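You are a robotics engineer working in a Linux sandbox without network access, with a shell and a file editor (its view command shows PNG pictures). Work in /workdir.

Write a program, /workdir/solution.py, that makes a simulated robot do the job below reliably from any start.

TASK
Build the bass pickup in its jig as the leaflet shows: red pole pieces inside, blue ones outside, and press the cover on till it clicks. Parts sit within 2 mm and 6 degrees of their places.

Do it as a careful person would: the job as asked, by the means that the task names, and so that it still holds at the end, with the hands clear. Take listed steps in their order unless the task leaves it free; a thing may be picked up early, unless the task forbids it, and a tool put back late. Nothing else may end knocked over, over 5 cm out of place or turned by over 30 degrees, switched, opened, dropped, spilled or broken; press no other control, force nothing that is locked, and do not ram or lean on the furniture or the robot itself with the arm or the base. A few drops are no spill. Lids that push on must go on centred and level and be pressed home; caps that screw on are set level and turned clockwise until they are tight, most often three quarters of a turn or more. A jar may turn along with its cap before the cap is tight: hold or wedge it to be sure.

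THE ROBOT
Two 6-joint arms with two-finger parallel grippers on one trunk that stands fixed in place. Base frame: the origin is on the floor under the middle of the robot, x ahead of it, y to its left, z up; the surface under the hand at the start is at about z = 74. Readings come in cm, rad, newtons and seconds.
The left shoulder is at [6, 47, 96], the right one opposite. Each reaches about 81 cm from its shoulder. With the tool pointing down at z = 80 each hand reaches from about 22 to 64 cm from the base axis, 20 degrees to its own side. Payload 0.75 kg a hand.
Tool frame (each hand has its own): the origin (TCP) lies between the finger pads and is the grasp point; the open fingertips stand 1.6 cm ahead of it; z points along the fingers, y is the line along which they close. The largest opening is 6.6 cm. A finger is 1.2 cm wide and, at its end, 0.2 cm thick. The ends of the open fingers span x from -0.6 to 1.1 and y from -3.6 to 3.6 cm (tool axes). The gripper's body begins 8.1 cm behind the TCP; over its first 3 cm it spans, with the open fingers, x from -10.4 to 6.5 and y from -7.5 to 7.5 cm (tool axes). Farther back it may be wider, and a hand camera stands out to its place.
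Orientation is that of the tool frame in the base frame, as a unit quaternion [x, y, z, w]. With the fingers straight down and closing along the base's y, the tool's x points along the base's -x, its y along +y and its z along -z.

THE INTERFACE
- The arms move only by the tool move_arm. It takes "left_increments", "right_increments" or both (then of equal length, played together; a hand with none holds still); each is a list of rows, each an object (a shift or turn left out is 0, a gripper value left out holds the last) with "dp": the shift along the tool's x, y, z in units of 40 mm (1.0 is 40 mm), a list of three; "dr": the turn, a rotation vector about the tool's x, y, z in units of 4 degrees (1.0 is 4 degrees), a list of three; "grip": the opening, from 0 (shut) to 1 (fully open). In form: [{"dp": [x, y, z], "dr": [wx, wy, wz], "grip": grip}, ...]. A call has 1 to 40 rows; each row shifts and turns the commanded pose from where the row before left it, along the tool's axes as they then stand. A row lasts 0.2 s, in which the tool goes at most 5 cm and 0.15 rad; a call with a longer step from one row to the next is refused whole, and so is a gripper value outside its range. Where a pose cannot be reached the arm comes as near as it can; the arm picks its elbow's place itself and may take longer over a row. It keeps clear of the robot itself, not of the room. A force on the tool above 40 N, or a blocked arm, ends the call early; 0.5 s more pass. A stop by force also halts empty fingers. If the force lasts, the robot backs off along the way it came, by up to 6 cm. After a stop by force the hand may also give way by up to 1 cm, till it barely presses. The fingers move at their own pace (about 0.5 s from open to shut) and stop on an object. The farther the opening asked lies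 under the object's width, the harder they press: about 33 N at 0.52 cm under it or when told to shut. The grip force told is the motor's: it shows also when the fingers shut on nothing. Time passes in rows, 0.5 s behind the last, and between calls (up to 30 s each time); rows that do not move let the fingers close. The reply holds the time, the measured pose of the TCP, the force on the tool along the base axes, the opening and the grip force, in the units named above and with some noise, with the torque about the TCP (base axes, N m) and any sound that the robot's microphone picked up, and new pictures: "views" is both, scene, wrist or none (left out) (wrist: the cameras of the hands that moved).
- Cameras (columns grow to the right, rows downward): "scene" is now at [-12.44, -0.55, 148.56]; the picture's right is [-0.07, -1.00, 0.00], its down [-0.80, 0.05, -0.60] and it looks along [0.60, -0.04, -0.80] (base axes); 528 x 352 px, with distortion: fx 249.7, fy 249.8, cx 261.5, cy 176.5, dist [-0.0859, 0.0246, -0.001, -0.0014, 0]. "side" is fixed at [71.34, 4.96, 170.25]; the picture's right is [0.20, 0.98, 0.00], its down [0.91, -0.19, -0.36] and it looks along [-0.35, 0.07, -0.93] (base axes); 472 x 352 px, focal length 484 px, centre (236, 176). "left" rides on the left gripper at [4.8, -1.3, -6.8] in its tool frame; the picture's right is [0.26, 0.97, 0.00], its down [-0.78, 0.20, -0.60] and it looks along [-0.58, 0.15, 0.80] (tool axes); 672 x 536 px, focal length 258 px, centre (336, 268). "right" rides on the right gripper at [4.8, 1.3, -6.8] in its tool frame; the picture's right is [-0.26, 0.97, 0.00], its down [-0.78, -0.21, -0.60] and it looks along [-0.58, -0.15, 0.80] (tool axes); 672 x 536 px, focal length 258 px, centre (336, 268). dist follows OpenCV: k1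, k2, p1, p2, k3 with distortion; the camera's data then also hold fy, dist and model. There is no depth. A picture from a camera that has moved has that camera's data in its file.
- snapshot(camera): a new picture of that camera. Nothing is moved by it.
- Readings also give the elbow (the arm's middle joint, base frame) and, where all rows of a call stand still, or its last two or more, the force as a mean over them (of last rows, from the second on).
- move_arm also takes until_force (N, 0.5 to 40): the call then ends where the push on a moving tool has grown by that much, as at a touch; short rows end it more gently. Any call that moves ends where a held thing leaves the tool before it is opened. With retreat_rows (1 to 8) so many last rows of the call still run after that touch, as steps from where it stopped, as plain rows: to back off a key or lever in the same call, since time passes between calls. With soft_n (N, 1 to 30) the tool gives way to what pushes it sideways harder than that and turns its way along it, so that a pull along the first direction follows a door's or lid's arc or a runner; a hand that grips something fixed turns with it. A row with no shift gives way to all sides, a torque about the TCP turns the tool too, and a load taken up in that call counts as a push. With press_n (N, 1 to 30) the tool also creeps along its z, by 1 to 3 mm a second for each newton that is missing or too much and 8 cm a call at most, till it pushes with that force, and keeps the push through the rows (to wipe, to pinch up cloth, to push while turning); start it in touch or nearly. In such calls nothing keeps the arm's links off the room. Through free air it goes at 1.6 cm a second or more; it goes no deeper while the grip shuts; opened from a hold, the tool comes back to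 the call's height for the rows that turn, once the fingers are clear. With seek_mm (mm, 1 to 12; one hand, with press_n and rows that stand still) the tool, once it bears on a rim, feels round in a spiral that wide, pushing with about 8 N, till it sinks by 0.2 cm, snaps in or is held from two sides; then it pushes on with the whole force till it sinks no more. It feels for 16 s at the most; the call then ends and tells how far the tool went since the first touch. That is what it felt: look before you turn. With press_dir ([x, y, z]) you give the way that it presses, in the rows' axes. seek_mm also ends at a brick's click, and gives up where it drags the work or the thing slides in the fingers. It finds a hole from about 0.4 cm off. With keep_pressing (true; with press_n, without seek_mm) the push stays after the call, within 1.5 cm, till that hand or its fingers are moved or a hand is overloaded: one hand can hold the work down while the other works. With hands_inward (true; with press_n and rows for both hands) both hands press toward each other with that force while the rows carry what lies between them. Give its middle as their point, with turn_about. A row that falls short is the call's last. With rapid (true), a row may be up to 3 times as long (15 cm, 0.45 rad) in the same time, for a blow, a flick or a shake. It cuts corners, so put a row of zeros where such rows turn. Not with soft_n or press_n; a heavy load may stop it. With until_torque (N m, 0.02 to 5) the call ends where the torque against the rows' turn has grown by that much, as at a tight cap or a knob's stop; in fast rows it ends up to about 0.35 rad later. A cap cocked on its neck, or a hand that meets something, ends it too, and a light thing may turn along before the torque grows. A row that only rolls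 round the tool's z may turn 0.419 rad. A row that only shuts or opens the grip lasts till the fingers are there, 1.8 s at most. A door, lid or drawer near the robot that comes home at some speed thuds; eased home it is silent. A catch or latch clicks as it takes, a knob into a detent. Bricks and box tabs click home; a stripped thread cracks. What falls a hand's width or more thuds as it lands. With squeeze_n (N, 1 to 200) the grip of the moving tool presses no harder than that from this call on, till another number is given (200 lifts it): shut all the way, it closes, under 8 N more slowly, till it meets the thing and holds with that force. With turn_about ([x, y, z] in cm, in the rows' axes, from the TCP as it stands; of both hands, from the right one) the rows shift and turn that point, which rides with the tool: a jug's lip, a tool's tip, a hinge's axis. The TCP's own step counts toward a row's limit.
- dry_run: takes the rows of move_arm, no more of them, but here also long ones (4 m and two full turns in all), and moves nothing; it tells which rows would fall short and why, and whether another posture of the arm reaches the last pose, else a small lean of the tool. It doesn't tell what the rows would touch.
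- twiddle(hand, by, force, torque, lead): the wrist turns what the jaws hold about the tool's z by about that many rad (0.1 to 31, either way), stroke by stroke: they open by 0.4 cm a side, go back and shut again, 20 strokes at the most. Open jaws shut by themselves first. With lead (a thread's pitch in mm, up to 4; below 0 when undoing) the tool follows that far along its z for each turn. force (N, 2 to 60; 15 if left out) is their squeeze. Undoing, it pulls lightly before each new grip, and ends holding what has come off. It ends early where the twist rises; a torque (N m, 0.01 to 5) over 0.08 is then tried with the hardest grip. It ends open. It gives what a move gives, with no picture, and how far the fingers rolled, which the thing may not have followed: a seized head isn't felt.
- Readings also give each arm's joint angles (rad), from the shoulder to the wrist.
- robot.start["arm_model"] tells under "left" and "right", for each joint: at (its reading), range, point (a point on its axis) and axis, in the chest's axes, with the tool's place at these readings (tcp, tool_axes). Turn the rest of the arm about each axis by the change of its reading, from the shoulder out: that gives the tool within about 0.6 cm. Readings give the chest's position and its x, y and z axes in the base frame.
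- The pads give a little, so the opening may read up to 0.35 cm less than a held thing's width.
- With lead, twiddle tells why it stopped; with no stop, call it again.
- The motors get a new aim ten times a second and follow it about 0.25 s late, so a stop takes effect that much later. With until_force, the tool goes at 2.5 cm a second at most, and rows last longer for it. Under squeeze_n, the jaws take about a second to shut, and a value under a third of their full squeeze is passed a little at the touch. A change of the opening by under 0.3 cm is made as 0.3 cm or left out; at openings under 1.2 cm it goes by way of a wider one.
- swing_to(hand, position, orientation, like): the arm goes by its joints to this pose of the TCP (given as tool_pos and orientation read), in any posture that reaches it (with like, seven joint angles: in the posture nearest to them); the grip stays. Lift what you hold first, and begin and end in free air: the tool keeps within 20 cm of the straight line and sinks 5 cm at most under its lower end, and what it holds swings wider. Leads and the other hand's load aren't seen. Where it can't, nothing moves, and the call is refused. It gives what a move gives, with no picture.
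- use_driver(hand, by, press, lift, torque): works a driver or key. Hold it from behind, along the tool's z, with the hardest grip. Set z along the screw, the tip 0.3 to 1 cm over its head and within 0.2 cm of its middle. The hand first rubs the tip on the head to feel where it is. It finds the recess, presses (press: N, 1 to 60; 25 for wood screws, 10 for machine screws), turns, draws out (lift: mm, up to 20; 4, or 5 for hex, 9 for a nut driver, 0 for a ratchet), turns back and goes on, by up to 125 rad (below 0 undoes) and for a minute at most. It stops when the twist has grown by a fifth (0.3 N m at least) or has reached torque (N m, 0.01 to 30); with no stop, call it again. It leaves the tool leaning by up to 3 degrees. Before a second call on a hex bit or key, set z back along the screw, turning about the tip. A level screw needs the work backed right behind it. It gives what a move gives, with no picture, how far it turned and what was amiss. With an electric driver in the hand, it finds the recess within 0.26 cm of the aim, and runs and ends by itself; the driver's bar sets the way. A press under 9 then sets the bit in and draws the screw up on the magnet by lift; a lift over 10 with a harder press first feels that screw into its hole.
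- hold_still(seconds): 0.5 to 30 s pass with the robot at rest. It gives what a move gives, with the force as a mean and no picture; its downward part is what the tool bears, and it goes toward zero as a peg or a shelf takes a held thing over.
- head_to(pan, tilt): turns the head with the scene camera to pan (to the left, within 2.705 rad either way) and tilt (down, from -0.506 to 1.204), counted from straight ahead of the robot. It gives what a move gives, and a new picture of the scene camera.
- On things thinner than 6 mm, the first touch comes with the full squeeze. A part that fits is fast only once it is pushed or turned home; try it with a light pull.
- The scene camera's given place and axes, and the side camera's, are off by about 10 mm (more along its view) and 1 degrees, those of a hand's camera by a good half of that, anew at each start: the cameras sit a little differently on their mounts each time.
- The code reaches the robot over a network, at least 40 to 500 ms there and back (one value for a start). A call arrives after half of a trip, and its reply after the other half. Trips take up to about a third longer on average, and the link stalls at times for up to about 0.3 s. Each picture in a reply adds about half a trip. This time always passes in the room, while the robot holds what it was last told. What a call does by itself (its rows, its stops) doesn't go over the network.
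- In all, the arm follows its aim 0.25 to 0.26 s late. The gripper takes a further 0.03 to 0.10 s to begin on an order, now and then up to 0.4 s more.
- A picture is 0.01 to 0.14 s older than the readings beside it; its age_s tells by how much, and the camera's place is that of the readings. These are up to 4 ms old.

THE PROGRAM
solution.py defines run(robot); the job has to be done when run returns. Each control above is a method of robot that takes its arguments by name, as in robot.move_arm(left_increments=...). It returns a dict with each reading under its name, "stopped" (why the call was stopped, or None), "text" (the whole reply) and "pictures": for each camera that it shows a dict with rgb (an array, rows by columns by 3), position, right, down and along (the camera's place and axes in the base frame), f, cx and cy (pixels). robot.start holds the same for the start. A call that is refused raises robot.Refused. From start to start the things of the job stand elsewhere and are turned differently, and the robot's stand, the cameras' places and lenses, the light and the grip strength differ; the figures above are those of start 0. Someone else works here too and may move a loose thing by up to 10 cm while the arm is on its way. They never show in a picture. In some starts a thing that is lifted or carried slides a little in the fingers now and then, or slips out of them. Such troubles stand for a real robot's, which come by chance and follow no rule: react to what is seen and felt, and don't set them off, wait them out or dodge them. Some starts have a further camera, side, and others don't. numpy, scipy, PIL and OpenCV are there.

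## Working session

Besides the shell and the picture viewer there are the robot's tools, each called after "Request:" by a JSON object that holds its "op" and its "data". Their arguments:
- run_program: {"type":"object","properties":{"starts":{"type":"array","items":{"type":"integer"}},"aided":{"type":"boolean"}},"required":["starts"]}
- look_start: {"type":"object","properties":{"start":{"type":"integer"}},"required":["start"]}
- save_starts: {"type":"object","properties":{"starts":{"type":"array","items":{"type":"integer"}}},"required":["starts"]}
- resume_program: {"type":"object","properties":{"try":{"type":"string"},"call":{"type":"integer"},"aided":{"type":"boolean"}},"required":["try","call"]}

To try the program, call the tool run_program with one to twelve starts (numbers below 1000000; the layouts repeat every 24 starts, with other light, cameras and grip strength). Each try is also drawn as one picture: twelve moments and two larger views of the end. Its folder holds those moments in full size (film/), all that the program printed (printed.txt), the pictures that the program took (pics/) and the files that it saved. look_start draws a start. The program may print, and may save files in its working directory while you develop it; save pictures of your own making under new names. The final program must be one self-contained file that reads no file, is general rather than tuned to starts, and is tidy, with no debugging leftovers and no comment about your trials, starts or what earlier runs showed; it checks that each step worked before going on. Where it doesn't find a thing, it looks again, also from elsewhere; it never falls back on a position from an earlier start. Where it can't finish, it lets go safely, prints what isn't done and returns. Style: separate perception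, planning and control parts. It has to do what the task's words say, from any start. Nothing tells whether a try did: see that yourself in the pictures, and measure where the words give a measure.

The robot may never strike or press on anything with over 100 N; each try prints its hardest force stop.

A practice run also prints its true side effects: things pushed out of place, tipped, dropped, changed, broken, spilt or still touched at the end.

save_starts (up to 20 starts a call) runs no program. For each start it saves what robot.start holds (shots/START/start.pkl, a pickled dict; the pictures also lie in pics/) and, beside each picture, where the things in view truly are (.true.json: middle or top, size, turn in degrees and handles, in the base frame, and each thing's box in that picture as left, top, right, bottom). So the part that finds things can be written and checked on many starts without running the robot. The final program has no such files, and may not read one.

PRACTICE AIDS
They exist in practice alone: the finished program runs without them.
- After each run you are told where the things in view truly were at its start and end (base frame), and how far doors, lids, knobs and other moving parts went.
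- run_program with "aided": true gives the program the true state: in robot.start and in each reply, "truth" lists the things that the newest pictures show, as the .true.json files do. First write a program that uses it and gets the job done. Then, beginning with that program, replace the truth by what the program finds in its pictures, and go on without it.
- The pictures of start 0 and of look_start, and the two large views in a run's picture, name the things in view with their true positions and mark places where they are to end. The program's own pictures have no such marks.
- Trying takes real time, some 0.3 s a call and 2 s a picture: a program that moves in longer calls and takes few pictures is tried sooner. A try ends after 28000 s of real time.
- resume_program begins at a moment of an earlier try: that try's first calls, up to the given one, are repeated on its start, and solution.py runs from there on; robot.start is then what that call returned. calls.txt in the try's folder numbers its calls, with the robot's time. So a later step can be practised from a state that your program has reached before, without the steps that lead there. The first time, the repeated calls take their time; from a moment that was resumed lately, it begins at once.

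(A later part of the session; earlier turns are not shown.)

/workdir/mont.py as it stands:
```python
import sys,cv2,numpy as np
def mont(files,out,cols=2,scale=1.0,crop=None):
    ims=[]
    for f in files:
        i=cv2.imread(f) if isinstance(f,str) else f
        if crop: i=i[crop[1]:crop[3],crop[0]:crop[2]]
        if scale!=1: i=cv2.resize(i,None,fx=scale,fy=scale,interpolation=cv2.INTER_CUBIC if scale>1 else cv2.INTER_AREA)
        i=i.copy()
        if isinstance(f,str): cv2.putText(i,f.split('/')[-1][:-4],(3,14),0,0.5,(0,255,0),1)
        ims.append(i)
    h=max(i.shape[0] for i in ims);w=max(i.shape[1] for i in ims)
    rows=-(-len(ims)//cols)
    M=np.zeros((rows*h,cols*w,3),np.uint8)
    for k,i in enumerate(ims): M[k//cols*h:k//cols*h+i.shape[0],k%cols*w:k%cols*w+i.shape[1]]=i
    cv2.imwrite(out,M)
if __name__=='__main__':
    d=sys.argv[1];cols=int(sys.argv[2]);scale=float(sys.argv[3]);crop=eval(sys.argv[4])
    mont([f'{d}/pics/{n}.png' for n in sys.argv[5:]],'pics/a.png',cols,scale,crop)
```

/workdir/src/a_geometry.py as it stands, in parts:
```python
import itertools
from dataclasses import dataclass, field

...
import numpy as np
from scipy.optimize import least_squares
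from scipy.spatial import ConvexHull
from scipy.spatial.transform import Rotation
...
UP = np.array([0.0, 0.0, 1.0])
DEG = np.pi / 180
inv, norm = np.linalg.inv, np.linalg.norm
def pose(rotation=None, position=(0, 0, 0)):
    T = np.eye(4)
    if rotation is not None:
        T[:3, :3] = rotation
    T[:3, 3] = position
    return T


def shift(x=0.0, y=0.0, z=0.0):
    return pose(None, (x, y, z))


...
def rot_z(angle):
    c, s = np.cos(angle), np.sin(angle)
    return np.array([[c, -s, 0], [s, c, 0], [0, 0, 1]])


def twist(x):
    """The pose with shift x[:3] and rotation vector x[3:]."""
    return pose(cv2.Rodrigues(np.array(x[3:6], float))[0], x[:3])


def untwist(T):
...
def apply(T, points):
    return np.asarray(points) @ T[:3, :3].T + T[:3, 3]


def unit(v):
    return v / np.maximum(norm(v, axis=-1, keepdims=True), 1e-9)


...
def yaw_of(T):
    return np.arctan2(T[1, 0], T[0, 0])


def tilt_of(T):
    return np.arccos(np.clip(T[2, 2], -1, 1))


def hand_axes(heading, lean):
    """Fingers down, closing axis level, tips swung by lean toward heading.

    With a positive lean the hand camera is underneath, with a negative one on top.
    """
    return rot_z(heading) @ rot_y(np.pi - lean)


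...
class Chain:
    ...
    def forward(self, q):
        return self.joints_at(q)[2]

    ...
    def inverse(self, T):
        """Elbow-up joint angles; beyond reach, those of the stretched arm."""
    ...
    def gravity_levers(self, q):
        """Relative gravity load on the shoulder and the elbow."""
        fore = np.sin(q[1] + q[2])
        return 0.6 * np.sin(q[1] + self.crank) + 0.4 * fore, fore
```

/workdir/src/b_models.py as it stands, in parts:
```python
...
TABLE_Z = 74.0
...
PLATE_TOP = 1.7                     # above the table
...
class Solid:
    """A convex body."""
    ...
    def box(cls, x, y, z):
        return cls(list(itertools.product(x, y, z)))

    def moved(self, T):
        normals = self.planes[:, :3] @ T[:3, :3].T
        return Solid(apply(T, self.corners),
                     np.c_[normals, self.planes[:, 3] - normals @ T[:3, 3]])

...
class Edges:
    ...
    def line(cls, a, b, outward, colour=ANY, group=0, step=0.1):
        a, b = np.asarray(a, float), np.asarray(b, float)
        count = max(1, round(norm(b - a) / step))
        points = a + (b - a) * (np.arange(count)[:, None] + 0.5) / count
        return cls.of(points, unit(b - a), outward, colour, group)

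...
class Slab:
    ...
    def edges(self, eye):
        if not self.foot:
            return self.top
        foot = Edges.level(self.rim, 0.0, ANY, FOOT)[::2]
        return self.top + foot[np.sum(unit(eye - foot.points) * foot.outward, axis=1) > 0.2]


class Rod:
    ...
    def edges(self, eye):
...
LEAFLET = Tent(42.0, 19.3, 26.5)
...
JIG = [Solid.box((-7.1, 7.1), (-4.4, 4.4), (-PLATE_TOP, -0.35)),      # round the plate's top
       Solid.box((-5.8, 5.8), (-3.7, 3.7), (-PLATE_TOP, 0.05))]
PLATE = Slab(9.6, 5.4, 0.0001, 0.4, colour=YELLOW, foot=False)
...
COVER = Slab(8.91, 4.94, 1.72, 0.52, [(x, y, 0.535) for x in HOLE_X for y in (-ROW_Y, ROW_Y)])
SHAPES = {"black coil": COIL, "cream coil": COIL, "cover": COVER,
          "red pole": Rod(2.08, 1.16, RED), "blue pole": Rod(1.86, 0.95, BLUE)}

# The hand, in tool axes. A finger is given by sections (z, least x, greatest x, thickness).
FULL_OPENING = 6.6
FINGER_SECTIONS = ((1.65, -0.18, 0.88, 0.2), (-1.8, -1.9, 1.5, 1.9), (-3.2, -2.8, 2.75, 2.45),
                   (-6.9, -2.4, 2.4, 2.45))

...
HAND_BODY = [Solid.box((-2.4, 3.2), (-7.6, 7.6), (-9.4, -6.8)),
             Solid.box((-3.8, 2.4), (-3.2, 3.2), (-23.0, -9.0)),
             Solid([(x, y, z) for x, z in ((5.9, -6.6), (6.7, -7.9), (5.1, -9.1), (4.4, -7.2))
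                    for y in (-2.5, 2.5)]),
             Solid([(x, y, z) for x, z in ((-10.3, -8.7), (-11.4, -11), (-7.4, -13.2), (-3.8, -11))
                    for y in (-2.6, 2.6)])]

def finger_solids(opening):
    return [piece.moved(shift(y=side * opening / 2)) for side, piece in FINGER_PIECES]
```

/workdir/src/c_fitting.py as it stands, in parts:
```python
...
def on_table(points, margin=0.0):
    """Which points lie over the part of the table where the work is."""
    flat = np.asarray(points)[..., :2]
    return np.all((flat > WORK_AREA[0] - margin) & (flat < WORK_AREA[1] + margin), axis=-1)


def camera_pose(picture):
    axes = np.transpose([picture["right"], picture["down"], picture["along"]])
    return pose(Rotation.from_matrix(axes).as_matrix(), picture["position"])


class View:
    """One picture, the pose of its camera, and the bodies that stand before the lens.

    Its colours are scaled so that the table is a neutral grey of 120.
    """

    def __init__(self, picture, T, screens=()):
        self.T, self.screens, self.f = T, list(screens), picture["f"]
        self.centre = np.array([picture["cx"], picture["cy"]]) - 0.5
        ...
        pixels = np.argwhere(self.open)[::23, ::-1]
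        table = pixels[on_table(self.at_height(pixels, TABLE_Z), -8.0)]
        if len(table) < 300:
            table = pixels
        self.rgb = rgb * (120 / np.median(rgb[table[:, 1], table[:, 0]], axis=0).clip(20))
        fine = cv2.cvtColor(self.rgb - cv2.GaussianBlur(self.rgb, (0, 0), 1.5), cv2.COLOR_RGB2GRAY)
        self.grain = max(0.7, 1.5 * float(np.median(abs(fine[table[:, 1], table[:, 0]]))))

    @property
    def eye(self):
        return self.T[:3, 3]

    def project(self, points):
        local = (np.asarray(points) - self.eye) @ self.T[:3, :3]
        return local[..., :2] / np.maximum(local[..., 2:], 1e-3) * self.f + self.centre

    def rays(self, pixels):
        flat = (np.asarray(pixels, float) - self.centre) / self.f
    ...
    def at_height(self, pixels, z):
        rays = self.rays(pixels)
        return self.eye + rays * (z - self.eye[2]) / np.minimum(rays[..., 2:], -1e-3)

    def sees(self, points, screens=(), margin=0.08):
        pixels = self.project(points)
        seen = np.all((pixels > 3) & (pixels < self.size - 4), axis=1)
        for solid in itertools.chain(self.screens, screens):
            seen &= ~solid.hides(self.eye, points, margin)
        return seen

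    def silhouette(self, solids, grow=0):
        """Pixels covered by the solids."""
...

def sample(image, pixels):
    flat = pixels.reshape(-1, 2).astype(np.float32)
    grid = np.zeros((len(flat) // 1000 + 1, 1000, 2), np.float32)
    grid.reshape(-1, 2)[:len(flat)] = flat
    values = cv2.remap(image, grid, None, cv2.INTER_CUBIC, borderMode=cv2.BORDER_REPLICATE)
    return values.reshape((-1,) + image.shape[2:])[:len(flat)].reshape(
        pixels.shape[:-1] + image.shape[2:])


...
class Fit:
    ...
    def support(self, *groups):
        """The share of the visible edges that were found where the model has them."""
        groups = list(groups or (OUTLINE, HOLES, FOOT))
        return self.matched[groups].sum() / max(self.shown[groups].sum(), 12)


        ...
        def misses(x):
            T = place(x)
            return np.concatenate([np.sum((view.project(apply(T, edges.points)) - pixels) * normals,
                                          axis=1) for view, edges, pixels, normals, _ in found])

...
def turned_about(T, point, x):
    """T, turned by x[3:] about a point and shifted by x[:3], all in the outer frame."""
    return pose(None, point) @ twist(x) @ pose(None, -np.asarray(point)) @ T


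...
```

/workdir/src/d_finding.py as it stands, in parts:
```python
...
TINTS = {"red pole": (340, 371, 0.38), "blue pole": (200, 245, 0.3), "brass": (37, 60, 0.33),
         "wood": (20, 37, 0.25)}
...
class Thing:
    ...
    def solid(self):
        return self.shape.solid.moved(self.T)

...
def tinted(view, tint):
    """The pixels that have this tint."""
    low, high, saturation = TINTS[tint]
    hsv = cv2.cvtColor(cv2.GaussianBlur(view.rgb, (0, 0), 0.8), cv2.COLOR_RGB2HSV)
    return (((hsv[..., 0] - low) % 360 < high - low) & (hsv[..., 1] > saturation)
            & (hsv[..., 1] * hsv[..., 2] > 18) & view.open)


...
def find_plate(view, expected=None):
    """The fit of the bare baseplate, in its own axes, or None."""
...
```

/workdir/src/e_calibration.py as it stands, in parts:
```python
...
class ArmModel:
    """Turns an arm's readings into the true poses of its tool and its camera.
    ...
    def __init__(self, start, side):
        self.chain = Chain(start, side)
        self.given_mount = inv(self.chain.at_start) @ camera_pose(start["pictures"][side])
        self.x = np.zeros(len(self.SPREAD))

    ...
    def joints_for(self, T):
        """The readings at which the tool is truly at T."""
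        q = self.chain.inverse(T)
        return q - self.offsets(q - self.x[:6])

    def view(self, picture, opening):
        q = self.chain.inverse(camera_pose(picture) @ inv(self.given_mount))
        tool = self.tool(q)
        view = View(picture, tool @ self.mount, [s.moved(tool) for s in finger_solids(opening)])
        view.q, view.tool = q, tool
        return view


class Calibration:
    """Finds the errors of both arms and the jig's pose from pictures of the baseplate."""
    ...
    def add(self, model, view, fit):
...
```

```bash
cd /workdir && python3 - <<'E'
s=open('src/c_fitting.py').read()
a=s.index('class View:');b=s.index('    @property\n    def eye');c=s.index('def sample(')
methods=s[b:c]
s=s[:a]+'''class Camera:
    """A hand camera at pose T, with the bodies that stand before its lens."""

    def __init__(self, picture, T, screens=()):
        self.T, self.screens, self.f = T, list(screens), picture["f"]
        self.centre = np.array([picture["cx"], picture["cy"]]) - 0.5
        self.size = np.array(picture["rgb"].shape[1::-1])

'''+methods+'''class View(Camera):
    """A picture, with its colours scaled so that the table is a neutral grey of 120."""

    def __init__(self, picture, T, screens=()):
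        super().__init__(picture, T, screens)
        self.open = ~self.silhouette(self.screens, 3)
        pixels = np.argwhere(self.open)[::23, ::-1]
        table = pixels[on_table(self.at_height(pixels, TABLE_Z), -8.0)]
        columns, rows = (table if len(table) > 300 else pixels).T
        rgb = picture["rgb"].astype(np.float32)
        self.rgb = rgb * (120 / np.median(rgb[rows, columns], axis=0).clip(20))
        fine = (self.rgb - cv2.GaussianBlur(self.rgb, (0, 0), 1.5)).mean(axis=2)
        self.grain = max(0.7, 1.5 * float(np.median(abs(fine[rows, columns]))))
        self.hsv = cv2.cvtColor(cv2.GaussianBlur(self.rgb, (0, 0), 0.8), cv2.COLOR_RGB2HSV)


'''+s[c:]
open('src/c_fitting.py','w').write(s)
s=open('src/d_finding.py').read()
s=s.replace('''    low, high, saturation = TINTS[tint]
    hsv = cv2.cvtColor(cv2.GaussianBlur(view.rgb, (0, 0), 0.8), cv2.COLOR_RGB2HSV)
    return (((hsv[..., 0] - low) % 360 < high - low) & (hsv[..., 1] > saturation)
            & (hsv[..., 1] * hsv[..., 2] > 18) & view.open)
''','''    low, high, least = TINTS[tint]
    hue, saturation, value = np.moveaxis(view.hsv, 2, 0)
    return (((hue - low) % 360 < high - low) & (saturation > least) & (saturation * value > 18)
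            & view.open)
''')
open('src/d_finding.py','w').write(s)
s=open('src/e_calibration.py').read()
s=s.replace('''        self.given_mount = inv(self.chain.at_start) @ camera_pose(start["pictures"][side])
''','''        self.lens = start["pictures"][side]
        self.given_mount = inv(self.chain.at_start) @ camera_pose(self.lens)
''')
s=s.replace('''    def view(self, picture''','''    def camera(self, tool, opening):
        return Camera(self.lens, tool @ self.mount, [s.moved(tool) for s in finger_solids(opening)])

    def view(self, picture''')
s=s.replace("view = View(picture, tool @ self.mount, [s.moved(tool) for s in finger_solids(opening)])","view = View(picture, tool @ self.mount, self.camera(tool, opening).screens)")
open('src/e_calibration.py','w').write(s)
s=open('src/b_models.py').read()
s=s.replace('''    def moved(self, T):
        normals = self.planes''','''    def outline(self, step):
        """Points along the edges."""
        touching = (abs(self.corners @ self.planes[:, :3].T + self.planes[:, 3]) < 1e-3) * 1
        return np.vstack([np.linspace(a, b, int(norm(b - a) / step) + 2) for a, b in
                          self.corners[np.argwhere(np.triu(touching @ touching.T, 1) > 1)]])

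    def moved(self, T):
        normals = self.planes''')
s=s.replace("FULL_OPENING = 6.6\n","FULL_OPENING = 6.6\nTIP, TIP_HALF_WIDTH = np.array([0.35, 0.0, 1.65]), 0.53      # the middle of the fingers' ends\n")
s=s.replace("def finger_solids(opening):","@functools.lru_cache(64)\ndef finger_solids(opening):")
open('src/b_models.py','w').write(s)
s=open('src/a_geometry.py').read()
s=s.replace("import itertools\n","import functools\nimport itertools\n").replace("from scipy.optimize import least_squares\n","")
open('src/a_geometry.py','w').write(s)
E
cat > src/g_planning.py <<'E'

# ======================================================================================
# Planning
# ======================================================================================

LONGEST_SPAN = 59.2
TRAVEL_HEIGHT = TABLE_Z + 7.0       # of the fingertips
HOVER = 2.5                         # above a grasp
TABLE = Solid.box((-50, 150), (-150, 150), (0, TABLE_Z))

# How far the fingers' lowest corner reaches below the top of a part that they hold.
GRIP_DEPTH = {"black coil": 0.6, "cream coil": 0.5, "cover": 1.0, "red pole": 0.8, "blue pole": 0.8}


def raised(T, height):
    return shift(z=height) @ T


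def tip_of(tool):
    return apply(tool, TIP)


@functools.lru_cache(64)
def hand_shape(opening):
    """The hand's bodies, and points on their edges."""
    fingers = finger_solids(opening)
    points = [s.outline(0.3 if s.corners[:, 2].max() > 0 else 1.0) for s in fingers + HAND_BODY]
    return fingers + HAND_BODY, np.unique(np.vstack(points).round(3), axis=0)


def clearance(tool, opening, obstacles, load=None):
    """The least distance of the hand, and of the points that it carries, from the obstacles."""
    solids, points = hand_shape(round(opening, 1))
    points = apply(tool, points if load is None else np.vstack([points, load]))
    least = 10.0
    for obstacle in obstacles:
        if obstacle.distance(tool[:3, 3]) < 24:
            least = min(least, obstacle.distance(points).min())
        if least < 0:
            break
        if obstacle.distance(tool[:3, 3]) < 12 and obstacle is not TABLE:
            corners = apply(inv(tool), obstacle.corners)
            least = min(least, *(solid.distance(corners).min() for solid in solids))
    return least


def strain(model, tool):
    """How awkward a pose is for an arm; infinite where it is out of reach."""
    span, q = model.chain.span(tool), model.joints_for(tool)
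    room = np.minimum(q - model.chain.low, model.chain.high - q).min()
    if span > LONGEST_SPAN or room < 0.1 or q[4] < 0.22:
        return np.inf
    return (max(span - 56.5, 0) / 2) ** 2 + (max(0.55 - q[4], 0) / 0.2) ** 2 + max(0.3 - room, 0) * 5


def lifted(tool):
    return raised(tool, max(TRAVEL_HEIGHT - tip_of(tool)[2], 0))


def joint_path(stations, step):
    """Joint angles from station to station, no joint turning by more than step at a time."""
    return [a + (b - a) * t for a, b in zip(stations, stations[1:])
            for t in np.linspace(0, 1, int(abs(b - a).max() / step) + 2)[1:]]


def plan_route(model, start, goal, opening, obstacles, load=None):
    """Stations in joint angles from one pose to another, clear of the obstacles, or None."""
    first, last = model.joints_for(lifted(start)), model.joints_for(lifted(goal))
    margin = min(2.0, *(clearance(model.tool(q), opening, obstacles, load) - 0.2
                        for q in (first, last)))
    halfway = model.tool((first + last) / 2)
    inward = unit((model.chain.shoulder - halfway[:3, 3]) * (1, 1, 0))
    for up, back in ((0, 0), (3, 0), (5, 5), (9, 10), (14, 15), (20, 20)):
        via = (first + last) / 2
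        via[:3] = model.joints_for(shift(*(up * UP + back * inward)) @ halfway)[:3]
        stations = [first, via, last] if up else [first, last]
        if all(clearance(model.tool(q), opening, obstacles, load) > margin
               for q in joint_path(stations, 0.07)):
            return stations
    return None


def aimed_at(model, point, heading, lean, distance):
    """The tool pose from which the camera has the point clear of the fingers."""
    spot = apply(model.mount, unit(np.array([0, -0.55, 1.0])) * distance)
    return pose(hand_axes(heading, lean), point) @ shift(*-spot)


def bearing(model, point):
    x, y, _ = point - model.chain.shoulder
    return np.arctan2(y, x)


def plate_view(model, jig, taken, obstacles, margin):
    """The view of the baseplate in the posture that is most unlike those taken so far."""
    rim, options = apply(jig, PLATE.top.points), []
    for turn, lean, distance in itertools.product(range(-165, 180, 30), (-40, -25, 5, 20, 35),
                                                  (15, 18, 22, 28)):
        tool = aimed_at(model, jig[:3, 3], bearing(model, jig[:3, 3]) + turn * DEG, lean * DEG,
                        distance)
        if strain(model, tool) < 3:
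            q = model.joints_for(tool)
            novelty = min([norm((q - other) * (3, 2, 2, 1, 2, 0.5)) for other in taken], default=0)
            options.append((0.06 * distance - novelty, tool))
    for _, tool in sorted(options, key=lambda option: option[0]):
        if (clearance(tool, FULL_OPENING, obstacles) > margin
                and model.camera(tool, FULL_OPENING).sees(rim, margin=margin / 10).mean() > 0.9):
            return tool
    return None


@dataclass
class Grasp:
    """A way to hold a part: the tool's pose in the part's axes."""
    model: ArmModel
    tool: np.ndarray
    cost: float


def is_lying(thing):
    return tilt_of(thing.T) > 45 * DEG


def grasps_of(thing, models):
    """All grasps with the fingers on the part's two sides."""
    shape = thing.shape
    leans, offsets = range(6, 49, 3), (0,) if thing.is_pole else (0, -1, 1, -2, 2, -2.8, 2.8)
    if is_lying(thing):
        leans = (42, 45, 48, 51, 60, 75, 90)
    for model, degrees, side, offset in itertools.product(models, leans, (-1, 1), offsets):
        lean = side * degrees * DEG
        bite = GRIP_DEPTH[thing.name] - TIP_HALF_WIDTH * abs(np.sin(lean))
        if is_lying(thing):
            bite, offset = 0.6, side * (0.3 - TIP_HALF_WIDTH * np.cos(lean))
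        tool = pose(hand_axes(0, lean), (offset, 0, shape.height - bite)) @ shift(*-TIP)
        yield Grasp(model, tool, (degrees / 28) ** 2 + (offset / 1.6) ** 2 + (side > 0) * 1.0)


def equivalents(T, shape):
    """The poses in which a part looks the same."""
    turns = 24 if isinstance(shape, Rod) and tilt_of(T) < 45 * DEG else 2
    return [T @ pose(rot_z(2 * np.pi * k / turns)) for k in range(turns)]


class Site:
    """A place where a part is taken or left, and the hand's room there."""

    def __init__(self, T, shape, obstacles, play):
        self.T, self.poses = T, equivalents(T, shape)
        self.obstacles, self.opening = obstacles, min(shape.width + play, FULL_OPENING)
        self.checked = {}

    def options(self, grasp):
        costs = [(strain(grasp.model, T @ grasp.tool), k) for k, T in enumerate(self.poses)]
        return sorted(option for option in costs if option[0] < np.inf)

    def best(self, grasp):
        """The cost and the part's pose of the best approach; crowded ones cost more."""
        if id(grasp) not in self.checked:
            best = np.inf, None
            for cost, k in self.options(grasp):
                tool = self.poses[k] @ grasp.tool
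                if cost < best[0] and strain(grasp.model, lifted(tool)) < np.inf:
                    room = min(clearance(raised(tool, h), self.opening, self.obstacles)
                               for h in (0, 0.7, 1.5, HOVER, 5))
                    cost += 12 * max(0.45 - room, 0) if room > 0.03 else np.inf
                    if cost < best[0]:
                        best = cost, self.poses[k]
            self.checked[id(grasp)] = best
        return self.checked[id(grasp)]


@dataclass
class Carry:
    """One pick and place: the grasp, and the part's poses before and after."""
    grasp: Grasp
    source: np.ndarray
    target: np.ndarray
    cost: float


def plan_carry(grasps, source, target):
    """The easiest carry from one site to another, or None."""
    bounds = []
    for grasp in grasps:
        there = target.options(grasp)
        here = source.options(grasp) if there else []
        if here:
            bounds.append((grasp.cost + there[0][0] + here[0][0], grasp))
    best = None
    for bound, grasp in sorted(bounds, key=lambda item: item[0]):
        if best and bound >= best.cost:
            break
        leaving, after = target.best(grasp)
        taking, before = source.best(grasp) if leaving < np.inf else (np.inf, None)
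        cost = grasp.cost + taking + leaving
        if cost < (best.cost if best else np.inf):
            best = Carry(grasp, before, after, cost)
    return best
E
cat > src/h_control.py <<'E'

# ======================================================================================
# Control
# ======================================================================================


class Trouble(Exception):
    """A step did not work out."""


class Arm:
    """Moves one arm so that its tool truly gets where it is sent."""

    def __init__(self, robot, side):
        self.robot, self.side = robot, side
        self.model = ArmModel(robot.start, side)
        self.chain = self.model.chain
        self.command = self.chain.at_start
        self.sense = np.zeros(6)        # the way in which each joint last turned
        self.bias = np.zeros(6)
        self.note(robot.start)

    def note(self, reply):
        self.reply = reply
        turn = Rotation.from_quat(reply[self.side + "_orientation"]).as_matrix()
        self.q = self.chain.inverse(pose(turn, reply[self.side + "_tool_pos"]))
        self.opening = reply[self.side + "_gripper_width"]

    @property
    def tool(self):
        return self.model.tool(self.q)

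    def lag(self, q):
        """By how much weight and friction keep the readings off the command."""
        lever = self.chain.gravity_levers(q)[0]
        weight = np.array([0, 32 * lever - 15, -6, 0, 3, 0])
        friction = np.array([2, 6 + 11.5 * abs(lever), 4, 2, 2, 2])
        return (weight - friction * self.sense) / 1000 + self.bias

    def rows_to(self, aim, pace):
        """Rows that take the command to these joint angles, at most pace cm at a time."""
        start, goal = self.chain.inverse(self.command), self.chain.forward(aim)
        start += np.round((aim - start) / (2 * np.pi)) * 2 * np.pi * (abs(aim - start) > 6)
        count = int(max(norm((goal - self.command)[:3, 3]) / pace, abs(aim - start).sum() / 0.14)) + 1
        for t in np.linspace(0, 1, count + 1)[1:]:
            T = self.chain.forward(start + (aim - start) * t)
            step, self.command = untwist(inv(self.command) @ T), T
            yield {"dp": (step[:3] / 4).tolist(), "dr": (step[3:] / (4 * DEG)).tolist()}

    def send(self, rows, **options):
        for first in range(0, len(rows), 40):
            last = first + 40 >= len(rows)
            self.note(self.robot.move_arm(**{self.side + "_increments": rows[first:first + 40]},
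                                          **{k: v for k, v in options.items() if last or k != "views"}))
            if self.reply["stopped"]:
                self.command = self.chain.forward(self.q)
                raise Trouble(f"the {self.side} arm was stopped: {self.reply['stopped']}")

    def follow(self, path, pace, opening=None, rest=1, **options):
        """Runs through a list of joint readings, taking up each joint's slack first."""
        rows, here = [], self.q
        for q in path:
            sense = np.where(abs(q - here) > 3e-4, np.sign(q - here), self.sense)
            turning = sense[1] != self.sense[1]
            self.sense = sense
            if turning:
                rows += self.rows_to(here - self.lag(here), 4.0)
            rows += self.rows_to(q - self.lag(q), pace)
            here = q
        rows += [{"dp": [0, 0, 0]} for _ in range(rest)]
        if opening is not None:
            rows[0]["grip"] = float(np.clip(opening / FULL_OPENING, 0, 1))
        self.send(rows, **options)

    def straight(self, start, goal, step):
        """Joint readings along a straight line."""
        count = int(norm((goal - start)[:3, 3]) / step) + 1
        middle = tip_of(start)
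        change = np.r_[tip_of(goal) - middle, untwist(goal @ inv(start))[3:]]
        return [self.model.joints_for(turned_about(start, middle, change * t))
                for t in np.linspace(0, 1, count + 1)[1:]]

    def slide(self, goal, step=0.5, **options):
        self.follow(self.straight(self.tool, goal, step), 4.0, **options)

    def travel(self, goal, obstacles, opening=None, load=None, **options):
        """Goes up, across and down to the goal."""
        widest = max(self.opening, opening or 0)
        stations = plan_route(self.model, self.tool, goal, widest, obstacles, load)
        if stations is None:
            raise Trouble(f"no free way for the {self.side} hand")
        path = (self.straight(self.tool, lifted(self.tool), 1.0) + joint_path(stations, 0.05)
                + self.straight(lifted(goal), goal, 1.0))
        self.follow(path, 3.0, opening, rest=2, **options)

    def settle(self, goal, point=TIP, across=0.04, along=0.15, tries=6):
        """Corrects the pose till the point, given in tool axes, is where the goal has it."""
        wanted = self.model.joints_for(goal)
        for _ in range(tries):
            miss = apply(goal, point) - apply(self.tool, point)
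            if norm(miss[:2]) < across and abs(miss[2]) < along:
                return True
            self.bias += 0.6 * (self.q - wanted) * (np.sign(wanted - self.q) == self.sense)
            self.follow([wanted], 4.0)
        return False

    def grip(self, opening, **options):
        self.send([{"grip": float(np.clip(opening / FULL_OPENING, 0, 1))}], **options)

    def look(self):
        picture = self.robot.snapshot(camera=self.side)["pictures"][self.side]
        view = self.model.view(picture, self.opening)
        self.q = view.q
        return view
E
cat > build.sh <<'E'
#!/bin/bash
# usage: build.sh [extra dev file]
cd /workdir; cat src/[a-z]_*.py $1 > solution.py; python3 -c "import ast;ast.parse(open('solution.py').read())"
E
chmod +x build.sh
cat > exp1.py <<'E'

import pickle
LOG=[]
def run(robot):
    np.set_printoptions(precision=2,suppress=True,linewidth=200)
    arms={s:Arm(robot,s) for s in('left','right')}
    for a in arms.values():
        def wrap_follow(a,f):
            def follow(path,*k,**kw):
                q0=a.q;f(path,*k,**kw);LOG.append(('move',a.side,q0,path[-1],a.chain.inverse(a.command),a.q,a.sense.copy(),a.bias.copy(),a.reply['time_s']))
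            return follow
        a.follow=wrap_follow(a,a.follow)
    def park(a,obs):
        sg=1 if a.side=='left' else -1
        a.travel(pose(hand_axes(-sg*.3,0),(30,sg*42,100)),obs)
    cal=Calibration();obs=[TABLE]
    park(arms['right'],obs)
    try:
      for a in arms.values():
        taken=[]
        for k in range(10):
            if cal.jig is None:
                p=np.array([52,5,75.]);T=aimed_at(a.model,p,bearing(a.model,p)+.3,25*DEG,30)
            else:
                obs=[TABLE,LEAFLET.solid.moved(cal.jig@shift(0,7,-PLATE_TOP))]+[s.moved(cal.jig) for s in JIG]
                T=plate_view(a.model,cal.jig,taken,obs,6 if k<3 else 3)
                if T is None: print('no view');break
            a.travel(T,obs,FULL_OPENING);v=a.look();taken.append(v.q)
            f=find_plate(v,cal.jig);LOG.append(('view',a.side,v.q,v.rgb.clip(0,255).astype(np.uint8),f and (inv(v.T)@f.T,f.information)))
            if f is None: print(a.side,k,'no plate');continue
            pre=cal.jig is not None and (f.T-cal.jig)[:3,3]*10
            cal.add(a.model,v,f);print(a.side,k,v.q,'pre',pre,'sup %.2f'%f.support(),'t',a.reply['time_s'])
        print(a.model.x[:6]/DEG,a.model.x[6:9],a.model.x[9:]/DEG,cal.jig[:3,3],yaw_of(cal.jig)/DEG,norm(cal.misses(cal.jig),axis=1))
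        if a.side=='left':
            for hd,ln in((-70,-30),(-20,-30),(-45,32)):
              for dx in(0,1.9,-1):
                G=pose(hand_axes(hd*DEG,ln*DEG) if ln>0 else hand_axes(hd*DEG+np.pi,ln*DEG),cal.jig[:3,3]+(dx,dx/2,3.5))@shift(*-TIP)
                if strain(a.model,G)==np.inf: print('unreach',hd,ln);continue
                a.travel(G,obs);o=[(tip_of(a.tool)-tip_of(G))*10]
                for i in range(5):
                    a.settle(G,across=0,tries=1);o.append((tip_of(a.tool)-tip_of(G))*10)
                for dz in(.3,.6,1.2):
                    a.slide(raised(G,-dz),.15);o.append((tip_of(a.tool)-tip_of(raised(G,-dz)))*10)
                print(hd,ln,' | '.join('%4.1f %4.1f %4.1f'%tuple(e) for e in o))
        park(a,obs)
    finally: pickle.dump(LOG,open('log.pkl','wb'))
E
./build.sh exp1.py
```

```text
(no output)
```

Request:
{"op": "run_program", "data": {"starts": [0,20], "aided": true}}

```text
start 0: the program ran to its end; ended at 480 s after 152 calls; force stops 0; side effects: none; picture: runs/007_start0/film.png
truly, at the start (base frame, cm): cream coil middle [40.3, -12.1, 74.6], turned 0.0 degrees; black coil middle [44.7, -20.4, 74.6], turned -53.0 degrees; tall red pole piece middle [41.1, 5.2, 75.0], turned 100.0 degrees; tall red pole piece middle [38.1, 12.2, 75.0], turned -32.0 degrees; tall red pole piece middle [47.2, -1.2, 75.0], turned 26.0 degrees; tall red pole piece middle [41.4, -0.5, 75.0], turned -176.0 degrees; short blue pole piece middle [49.9, 45.8, 74.9], turned -130.0 degrees; short blue pole piece middle [59.4, 14.1, 74.9], turned -76.0 degrees; short blue pole piece middle [41.1, 17.0, 74.9], turned 55.0 degrees; pickup cover middle [54.5, -17.5, 74.9], turned -110.0 degrees; pickup baseplate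 middle [52.0, 10.0, 76.0], turned -90.0 degrees; pickup leaflet middle [72.6, 16.3, 87.3], turned -91.0 degrees
truly, at the end (base frame, cm): cream coil middle [40.3, -12.1, 74.6], turned 0.0 degrees; black coil middle [44.7, -20.4, 74.6], turned -53.0 degrees; tall red pole piece middle [41.1, 5.2, 75.0], turned 100.0 degrees; tall red pole piece middle [47.2, -1.2, 75.0], turned 26.0 degrees; tall red pole piece middle [41.4, -0.5, 75.0], turned -176.0 degrees; short blue pole piece middle [49.9, 45.8, 74.9], turned -130.0 degrees; short blue pole piece middle [59.4, 14.1, 74.9], turned -76.0 degrees; pickup cover middle [54.5, -17.5, 74.9], turned -110.0 degrees; red scrap tray middle [46.0, -51.8, 75.4], turned -90.0 degrees; thumb nut middle [45.7, -67.2, 88.2], turned -90.0 degrees; silver-topped valve middle [45.7, -72.6, 81.1], turned -90.0 degrees; valve cage middle [45.7, -75.0, 82.6], turned -90.0 degrees; silver-topped valve middle [45.7, -77.4, 81.1], turned -90.0 degrees; amplifier chassis middle [47.9, -75.0, 81.3], turned -90.0 degrees; thumb nut middle [45.7, -82.8, 88.2], turned -90.0 degrees
30 -3.7 -0.8  0.0 | -3.5 -0.4 -1.2 | -0.2  0.6 -1.4 |  0.7 -0.5  0.5 | -0.1 -0.0 -0.9 | -0.5  1.2 -2.0 | -1.0  1.2 -0.9 | -1.7  1.6 -1.9 | -0.3  0.7 -0.4
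-70 -30 -3.1  4.8 -5.6 | -2.0  2.4 -2.4 | -0.8 -0.1 -1.4 |  2.3 -2.0  3.4 |  3.1 -1.5  3.9 |  1.2 -0.5  1.0 | -0.3  0.4 -1.5 |  0.3  0.7  0.2 |  0.2 -0.0  0.9
-70 -30 -0.7  0.7 -0.7 |  0.2 -0.4 -0.6 | -0.6  0.8 -1.2 |  0.5  0.5 -0.4 |  0.3  0.1  0.2 | -0.9 -1.0 -1.0 | -1.4 -1.6 -1.3 | -0.3 -2.4  1.7 | -0.0 -1.8  2.1
-20 -30  1.5 -2.7  4.8 |  0.5 -1.5  1.4 | -0.1 -0.8 -0.2 | -0.9  1.2 -2.4 | -0.7 -0.7 -1.0 | -0.1 -1.0  0.5 | -0.6 -0.8 -0.8 |  0.1 -1.0  0.8 |  0.1 -0.6  0.3
-20 -30 -3.0  4.0 -4.5 | -1.3 -0.9 -0.9 |  0.0 -0.9  1.6 |  0.7 -0.5  1.3 |  0.5 -0.4  0.9 |  0.6  0.9 -0.2 | -0.5  1.9 -2.1 | -0.1  1.3 -1.2 | -0.1  1.3 -1.0
-20 -30  0.6 -1.5  2.1 | -0.6  1.5 -0.4 | -0.8  0.1 -1.0 | -0.7 -0.0 -1.1 | -0.8  0.7 -0.7 | -0.1  0.3  0.0 |  0.5  0.8  0.6 |  0.3  1.5 -1.1 |  0.1  1.7 -1.7
-45 32  0.5 -1.5 -1.0 | -0.9 -1.0 -1.9 |  0.1 -0.0 -0.1 | -0.2  0.3 -0.1 |  1.4 -0.3  1.4 |  0.7  0.1  0.5 |  1.0  0.9  0.3 |  1.3  0.5  1.3 |  1.0  0.6  1.1
-45 32 -1.6  2.6 -2.0 | -1.6  0.8 -1.2 |  0.9  0.7 -0.1 |  0.8  0.3  0.2 |  1.1  0.2  2.0 | -0.1  0.0  0.4 | -1.1  0.9 -1.8 | -1.2  0.3 -1.3 | -1.2  0.1 -1.2
-45 32 -0.4 -1.1  0.8 | -0.3  1.2 -2.3 |  0.7  1.1 -1.5 |  0.5 -0.3  1.2 |  0.0 -0.4  0.9 | -1.8 -0.4 -1.9 | -0.2 -1.6  1.5 | -0.4 -0.9  0.1 | -0.5 -0.5  1.0
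right 0 [0.84 1.01 0.69 0.16 1.03 2.76] pre [ 2.19  4.3  -0.1 ] sup 0.93 t 340.2
right 1 [ 1.04  0.71  1.32 -0.59  0.51 -2.36] pre [-1.82  3.32  2.06] sup 0.99 t 364.3
right 2 [ 1.    0.96  0.66 -0.22  1.11 -2.75] pre [0.66 0.03 0.78] sup 0.97 t 372.1
right 3 [0.84 0.92 1.14 0.43 0.48 2.44] pre [-0.3  -0.54  0.03] sup 0.96 t 397.1
right 4 [ 0.83  1.03  0.68  0.19  0.88 -0.44] pre [-3.99 -3.64 -4.01] sup 0.99 t 412.1
right 5 [ 1.03  0.62  1.19 -0.37  0.78  0.54] pre [ 1.17  0.93 -1.65] sup 1.00 t 418.3
right 6 [ 0.98  0.97  0.8  -0.32  0.81  0.45] pre [ 0.03  0.39 -0.19] sup 0.99 t 422.1
right 7 [ 1.03  0.93  1.1  -0.58  0.5  -2.39] pre [-0.32  0.07  0.67] sup 0.97 t 437.1
right 8 [ 0.79  0.63  1.18  0.24  0.79 -0.54] pre [ 0.91  1.98 -2.67] sup 1.00 t 447.8
right 9 [0.58 0.93 0.74 0.6  1.22 1.88] pre [-0.31  1.61 -3.7 ] sup 1.00 t 460.5
[-1.35 -0.98  0.76  4.02  0.09 -0.48] [0.22 0.06 0.66] [-0.    0.11 -0.01  0.32 -0.18] [52.03 10.31 75.7 ] -89.77248831566003 [2.43 1.55 0.82 1.71 0.84 1.13 2.22 1.53 0.46 1.17 1.57 1.47 1.93 1.04 1.27 3.05 0.67 1.46 3.01 4.47]

start 20: the program ran to its end; ended at 335 s after 74 calls; force stops 0; side effects: none; picture: runs/007_start20/film.png
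truly, at the start (base frame, cm): cream coil middle [55.7, -15.4, 74.6], turned 10.0 degrees; black coil middle [38.0, -0.3, 74.6], turned 7.0 degrees; tall red pole piece middle [43.1, 5.5, 75.0], turned -90.0 degrees; tall red pole piece middle [45.3, 0.3, 75.0], turned -21.0 degrees; tall red pole piece middle [48.7, -9.1, 75.0], turned -104.0 degrees; tall red pole piece middle [67.0, 26.5, 75.0], turned -58.0 degrees; short blue pole piece middle [49.3, 3.0, 74.9], turned 41.0 degrees; short blue pole piece middle [34.6, 5.0, 74.9], turned -87.0 degrees; short blue pole piece middle [47.7, 24.9, 74.9], turned -81.0 degrees; short blue pole piece middle [51.6, -10.1, 74.9], turned 82.0 degrees; pickup cover middle [52.5, -26.2, 74.9], turned 52.0 degrees; pickup baseplate middle [57.0, 0.0, 76.0], turned -90.0 degrees
truly, at the end (base frame, cm): cream coil middle [55.7, -15.4, 74.6], turned 10.0 degrees; black coil middle [38.0, -0.3, 74.6], turned 7.0 degrees; tall red pole piece middle [43.1, 5.5, 75.0], turned -90.0 degrees; tall red pole piece middle [45.3, 0.3, 75.0], turned -21.0 degrees; tall red pole piece middle [48.7, -9.1, 75.0], turned -104.0 degrees; short blue pole piece middle [49.3, 3.0, 74.9], turned 41.0 degrees; short blue pole piece middle [34.6, 5.0, 74.9], turned -87.0 degrees; short blue pole piece middle [51.6, -10.1, 74.9], turned 82.0 degrees; pickup cover middle [52.5, -26.2, 74.9], turned 52.0 degrees; red scrap tray middle [51.0, -61.8, 75.4], turned -90.0 degrees; thumb nut middle [50.7, -77.2, 88.2], turned -90.0 degrees
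left 0 [-0.85  0.39  1.43  0.2   0.94 -0.49] pre False sup 1.00 t 15.1
left 1 [-0.56  0.99  0.62 -0.36  1.28 -2.09] pre [-5.21 -0.18 -2.69] sup 0.98 t 23.6
left 2 [-0.85  0.83  1.06  0.22  0.82  2.68] pre [-0.31  0.75 -0.49] sup 0.96 t 45.9
left 3 [-0.66  0.7   1.5  -0.69  0.33 -2.18] pre [0.64 1.23 0.16] sup 0.98 t 68.4
left 4 [-0.81  0.92  0.98  0.29  0.66 -0.47] pre [-1.17  1.44 -1.3 ] sup 0.96 t 77.3
left 5 [-0.71  0.88  1.06 -0.17  0.77 -2.72] pre [-0.06  0.19 -0.35] sup 0.97 t 89.2
left 6 [-0.53  1.    0.65 -0.53  1.18  1.14] pre [ 0.02 -0.93 -0.48] sup 0.98 t 108.1
left 7 [-0.9   0.71  1.47  0.71  0.37  2.18] pre [ 0.12 -0.28  0.33] sup 0.97 t 121.2
left 8 [-0.94  1.02  0.71  0.57  1.08 -1.13] pre [-0.14 -0.09  0.14] sup 0.99 t 137.2
left 9 [-0.49  0.92  1.06 -0.74  0.91 -1.69] pre [-0.21  0.37  0.82] sup 0.95 t 144.5
[-0.    0.03  0.03 -1.38  1.74 -0.2 ] [-0.32  0.14 -0.2 ] [ 0.59  0.23  0.2  -0.15  0.08] [56.   -0.55 75.7 ] -90.2461945294868 [1.42 1.16 1.46 0.7  1.47 1.28 1.61 1.02 0.61 2.03]
unreach -70 -30
unreach -70 -30
unreach -70 -30
unreach -20 -30
unreach -20 -30
unreach -20 -30
unreach -45 32
unreach -45 32
-45 32 -1.4 -1.5  0.6 | -0.7 -0.2 -0.5 | -0.8  0.6 -1.4 | -0.8  0.6 -0.6 |  1.3 -0.0  2.5 |  0.9  0.1 -2.5 |  1.4 -0.6  1.8 |  1.6 -0.8 -1.0 |  1.1  0.0 -2.6
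right 0 [ 0.8   0.85  1.09 -0.31  0.64  0.51] pre [8.84 3.67 1.55] sup 0.99 t 184.7
right 1 [ 0.5   0.97  0.69  0.6   1.21 -1.1 ] pre [-2.35 -5.55 -3.24] sup 0.99 t 193.2
right 2 [ 0.8   0.82  1.05 -0.15  0.88 -2.65] pre [-0.75 -1.79  0.56] sup 0.94 t 201.6
right 3 [0.62 0.78 1.4  0.71 0.39 2.27] pre [-0.65  1.47 -0.58] sup 0.97 t 225.1
right 4 [0.47 1.03 0.9  0.77 0.99 1.81] pre [-0.12  0.34 -0.26] sup 0.98 t 232.5
right 5 [ 0.84  0.79  1.4  -0.65  0.4  -2.14] pre [-0.21  0.17  0.1 ] sup 0.97 t 252.8
right 6 [ 0.96  0.98  0.66 -0.51  1.23  1.2 ] pre [-0.59 -0.01  0.13] sup 0.98 t 269.7
right 7 [ 0.99  1.04  0.88 -0.7   0.99 -1.68] pre [-0.49  0.39  0.17] sup 0.98 t 284.1
right 8 [0.66 0.89 1.02 0.22 0.85 2.78] pre [-0.    0.04 -0.33] sup 0.98 t 305.9
right 9 [ 0.66  0.92  0.95  0.32  0.73 -0.43] pre [ 0.05  0.17 -0.2 ] sup 1.00 t 322.0
[ 1.17 -0.06  0.27 -1.89 -1.35 -3.75] [-0.51 -0.33  0.29] [ 0.03 -0.13 -0.44 -0.   -0.02] [56.91  0.39 75.7 ] -89.04488917688626 [1.41 1.23 1.4  0.8  1.39 1.31 1.65 1.09 0.64 2.02 0.59 2.13 3.   0.8  2.29 0.87 1.56 2.41 1.38 1.55]
```

```bash
cd /workdir && cat > an.py <<'E'
from devload import *
L=pickle.load(open('runs/007_start0/log.pkl','rb'))
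M=[e for e in L if e[0]=='move' and e[1]=='left']
f=lambda v:' '.join('%5.1f'%x for x in v*1e3)
print('read-aim | d aim | d read')
for a,b in list(zip(M,M[1:]))[18:54]:
    big=abs(b[4]-a[4]).max()>.09
    print(f(b[5]-b[4]),'|','travel' if big else f(b[4]-a[4])+' | '+f(b[5]-a[5]))
E
python3 an.py
```

```text
read-aim | d aim | d read
  1.6  -6.0   8.0 -10.5   5.8   9.3 |  39.8  10.1 -60.5  25.7  65.2  -7.7 |  40.2  11.8 -54.9  21.8  65.3  -0.6
  1.8  21.2  14.4 -12.6   1.7  12.8 |  -4.0 -31.3  -8.0   4.0  -2.4  -4.0 |  -3.8  -4.1  -1.6   1.9  -6.5  -0.5
 -1.0  -6.6  10.8  -5.9  -1.1   1.1 |  -1.2  31.3  -7.0   1.6   4.0  -2.6 |  -4.1   3.4 -10.6   8.2   1.2 -14.3
 -3.7  23.6  -0.7  -6.2   3.1   3.4 |   4.0 -31.3  -0.6  -4.0   0.7   4.0 |   1.4  -1.1 -12.2  -4.3   5.0   6.3
 -2.4  22.6  -7.2  -9.2   4.0   6.3 |   0.4  -0.2   8.0  -0.8  -4.0   2.2 |   1.7  -1.1   1.5  -3.7  -3.1   5.1
  1.8  -7.0  -7.2 -14.3   4.5  17.0 |  -4.0  31.3   5.7   4.0  -0.4  -4.0 |   0.1   1.6   5.7  -1.1   0.1   6.7
  1.2  -3.7  -7.4  -7.4   9.5   6.9 |  -0.0   5.6   0.6  -4.0  -5.3   5.1 |  -0.6   8.9   0.4   2.9  -0.3  -5.1
  1.5  -6.2  -9.5   2.2  12.7  -2.3 |  -0.0   5.7   0.5  -8.0  -5.3   9.1 |   0.4   3.2  -1.7   1.6  -2.0  -0.0
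  0.9  -7.4  -8.8  -1.4  11.5  -1.9 |   0.0  11.5   0.6  -8.1 -10.4  10.3 |  -0.6  10.3   1.3 -11.7 -11.6  10.7
  1.2  -8.3  -2.1  -5.6   6.8   5.3 | travel
  1.9  -7.5   8.0 -18.5  -0.7  16.1 |  -0.4  -0.0  -8.0  -0.7  -1.8  -4.0 |   0.2   0.8   2.2 -13.7  -9.3   6.8
  2.6  23.0   8.9 -11.9   2.4   9.6 |  -0.5 -30.6  -2.0   4.0   4.0  -4.3 |   0.2  -0.0  -1.1  10.7   7.1 -10.8
  3.3  23.3   8.9 -12.6   3.5   6.9 |  -0.6  -0.5  -1.3   1.1  -4.0   4.0 |   0.0  -0.2  -1.4   0.4  -2.9   1.4
  2.9  22.3   9.9 -12.3  -1.1  11.2 |  -0.7  -0.4  -0.5   0.9   4.0   1.3 |  -1.1  -1.4   0.5   1.2  -0.6   5.6
 -0.4  -5.7   8.5  -7.5  -1.0   6.6 |  -0.0  30.6  -0.8   0.2   1.6  -4.0 |  -3.3   2.6  -2.2   5.0   1.7  -8.5
 -4.8  -4.5  -0.5  -7.4   4.9   0.1 |   4.0   5.8   8.5  -8.8  -9.4   9.8 |  -0.4   7.1  -0.5  -8.7  -3.5   3.3
 -4.9  -8.5  -2.0  -8.5   4.5   1.3 |   0.0   5.9   0.4  -4.8  -5.4   5.9 |  -0.1   1.8  -1.1  -5.9  -5.8   7.0
 -3.3 -10.2   0.2 -11.2   3.5   6.9 |  -0.0  11.9   0.6  -9.8 -10.6  11.9 |   1.6  10.2   2.9 -12.5 -11.6  17.5
  0.9 -11.6  -7.1 -13.5   8.0  14.8 | travel
 -2.5 -11.9  -2.0  -6.5  -1.9   3.6 |   4.0   2.3   5.1   0.8  -2.4  -1.8 |   0.6   1.9  10.2   7.8 -12.2 -13.0
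 -2.6 -11.9   9.3  -3.3  -8.4  -0.4 |   0.8   1.1  -8.0  -4.0   4.0   4.0 |   0.6   1.1   3.3  -0.8  -2.5  -0.1
 -3.5  -8.0   7.3  -0.6   1.3  -3.8 |   0.4   0.4  -3.0  -3.4   6.5   6.0 |  -0.5   4.4  -4.9  -0.8  16.2   2.7
 -5.1  21.1   6.1  -1.3   0.8  -4.8 |   0.7 -30.4  -0.0  -3.0  -4.0   4.4 |  -0.9  -1.3  -1.3  -3.6  -4.5   3.4
 -6.4  20.8  -3.7   0.6   2.8  -7.0 |   1.2  -1.4   8.0  -0.8  -0.5   2.4 |  -0.0  -1.7  -1.8   1.1   1.5   0.2
 -6.1  -8.3  -1.7  -5.3   0.8   0.1 |   0.0  36.3   0.5   8.8  -5.9  -9.5 |   0.3   7.2   2.5   2.9  -7.9  -2.3
 -4.2 -10.9  -1.7 -11.8  -2.0   8.9 |  -0.0   6.0   0.4   4.9  -5.8  -5.5 |   1.9   3.3   0.5  -1.6  -8.6   3.2
 -4.3 -10.2  -1.2  -8.2  -1.6   5.9 |  -0.0  12.1   0.6  10.0 -11.5 -11.3 |  -0.1  12.8   1.1  13.6 -11.1 -14.3
 -3.5  -8.9   9.0  -4.5   7.0  -0.7 | travel
  0.0  21.1   8.2 -18.6   2.5  12.7 |  -4.0 -30.7  -8.0  -4.0  -3.9   4.0 |  -0.4  -0.6  -8.8 -18.1  -8.4  17.4
  0.6  18.8   5.4 -17.7   2.1  14.8 |  -0.2  -0.2  -0.5   4.0   4.0  -4.0 |   0.3  -2.6  -3.3   4.9   3.6  -1.9
  0.6 -10.9  -1.5 -12.9   3.3   9.0 |  -0.4  30.7   8.0   7.1  -4.0  -8.4 |  -0.4   1.0   1.1  12.0  -2.8 -14.2
  0.8 -11.5  -0.8 -13.0  -2.3  10.7 |  -0.2   0.7   0.8  -0.0   4.0  -0.0 |   0.1   0.1   1.4  -0.1  -1.6   1.8
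  1.1 -10.4  -1.5  -5.8   0.7   4.9 |  -0.2   0.7   0.0   0.0   1.6  -0.9 |   0.1   1.8  -0.7   7.1   4.6  -6.8
  1.3  -8.4  -0.2  -5.2   7.8   5.4 |   0.0   5.8   0.5   0.1  -9.9  -4.7 |   0.2   7.7   1.8   0.8  -2.8  -4.2
  0.3  -8.8  -2.3  -2.2   9.3   0.5 |   0.0   5.9   0.4   4.2  -5.9  -4.8 |  -1.1   5.5  -1.7   7.2  -4.3  -9.8
  0.3  -9.2  -2.4  -6.5   9.8   0.8 |   0.0  11.9   0.6  12.6 -11.6  -9.8 |   0.0  11.5   0.5   8.3 -11.1  -9.5
```

```bash
cd /workdir && cat > exp2.py <<'E'

import pickle
LOG=[]
def run(robot):
    a=Arm(robot,'left')
    a.travel(pose(hand_axes(-50*DEG,30*DEG),(50,5,84)),[TABLE])
    def step(tag,dp,dr,n):
        for i in range(n):
            d=np.r_[dp(i) if callable(dp) else dp,dr(i) if callable(dr) else dr].astype(float)
            a.command=a.command@twist(d)
            a.send([{"dp":(d[:3]/4).tolist(),"dr":(d[3:]/4/DEG).tolist()}]);LOG.append((tag,a.command,a.reply))
    Z=(0,0,0)
    step('zero',Z,Z,8)
    step('tiny',Z,lambda i:(0,0,1e-5*(-1)**i),10)
    step('tinyp',lambda i:(0,1e-4*(-1)**i,0),Z,10)
    step('py',(0,.025,0),Z,30);step('py',(0,-.025,0),Z,30)
    step('rz',Z,(0,0,.001),45)
    step('ry',Z,(0,.001,0),45)
    step('rx',Z,(.001,0,0),45)
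    pickle.dump(LOG,open('log.pkl','wb'))
E
./build.sh exp2.py
```

```text
(no output)
```

Request:
{"op": "run_program", "data": {"starts": [0], "aided": true}}

```text
start 0: the program ran to its end; ended at 199 s after 224 calls; force stops 0; side effects: none; picture: runs/008_start0/film.png
truly, at the start (base frame, cm): cream coil middle [40.3, -12.1, 74.6], turned 0.0 degrees; black coil middle [44.7, -20.4, 74.6], turned -53.0 degrees; tall red pole piece middle [41.1, 5.2, 75.0], turned 100.0 degrees; tall red pole piece middle [38.1, 12.2, 75.0], turned -32.0 degrees; tall red pole piece middle [47.2, -1.2, 75.0], turned 26.0 degrees; tall red pole piece middle [41.4, -0.5, 75.0], turned -176.0 degrees; short blue pole piece middle [49.9, 45.8, 74.9], turned -130.0 degrees; short blue pole piece middle [59.4, 14.1, 74.9], turned -76.0 degrees; short blue pole piece middle [41.1, 17.0, 74.9], turned 55.0 degrees; pickup cover middle [54.5, -17.5, 74.9], turned -110.0 degrees; pickup baseplate middle [52.0, 10.0, 76.0], turned -90.0 degrees; pickup leaflet middle [72.6, 16.3, 87.3], turned -91.0 degrees
truly, at the end (base frame, cm): cream coil middle [40.3, -12.1, 74.6], turned 0.0 degrees; black coil middle [44.7, -20.4, 74.6], turned -53.0 degrees; tall red pole piece middle [41.1, 5.2, 75.0], turned 100.0 degrees; tall red pole piece middle [38.1, 12.2, 75.0], turned -32.0 degrees; tall red pole piece middle [47.2, -1.2, 75.0], turned 26.0 degrees; tall red pole piece middle [41.4, -0.5, 75.0], turned -176.0 degrees; short blue pole piece middle [49.9, 45.8, 74.9], turned -130.0 degrees; short blue pole piece middle [59.4, 14.1, 74.9], turned -76.0 degrees; short blue pole piece middle [41.1, 17.0, 74.9], turned 55.0 degrees; pickup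 cover middle [54.5, -17.5, 74.9], turned -110.0 degrees; pickup baseplate middle [52.0, 10.0, 76.0], turned -90.0 degrees; pickup leaflet middle [72.6, 16.3, 87.3], turned -91.0 degrees
```

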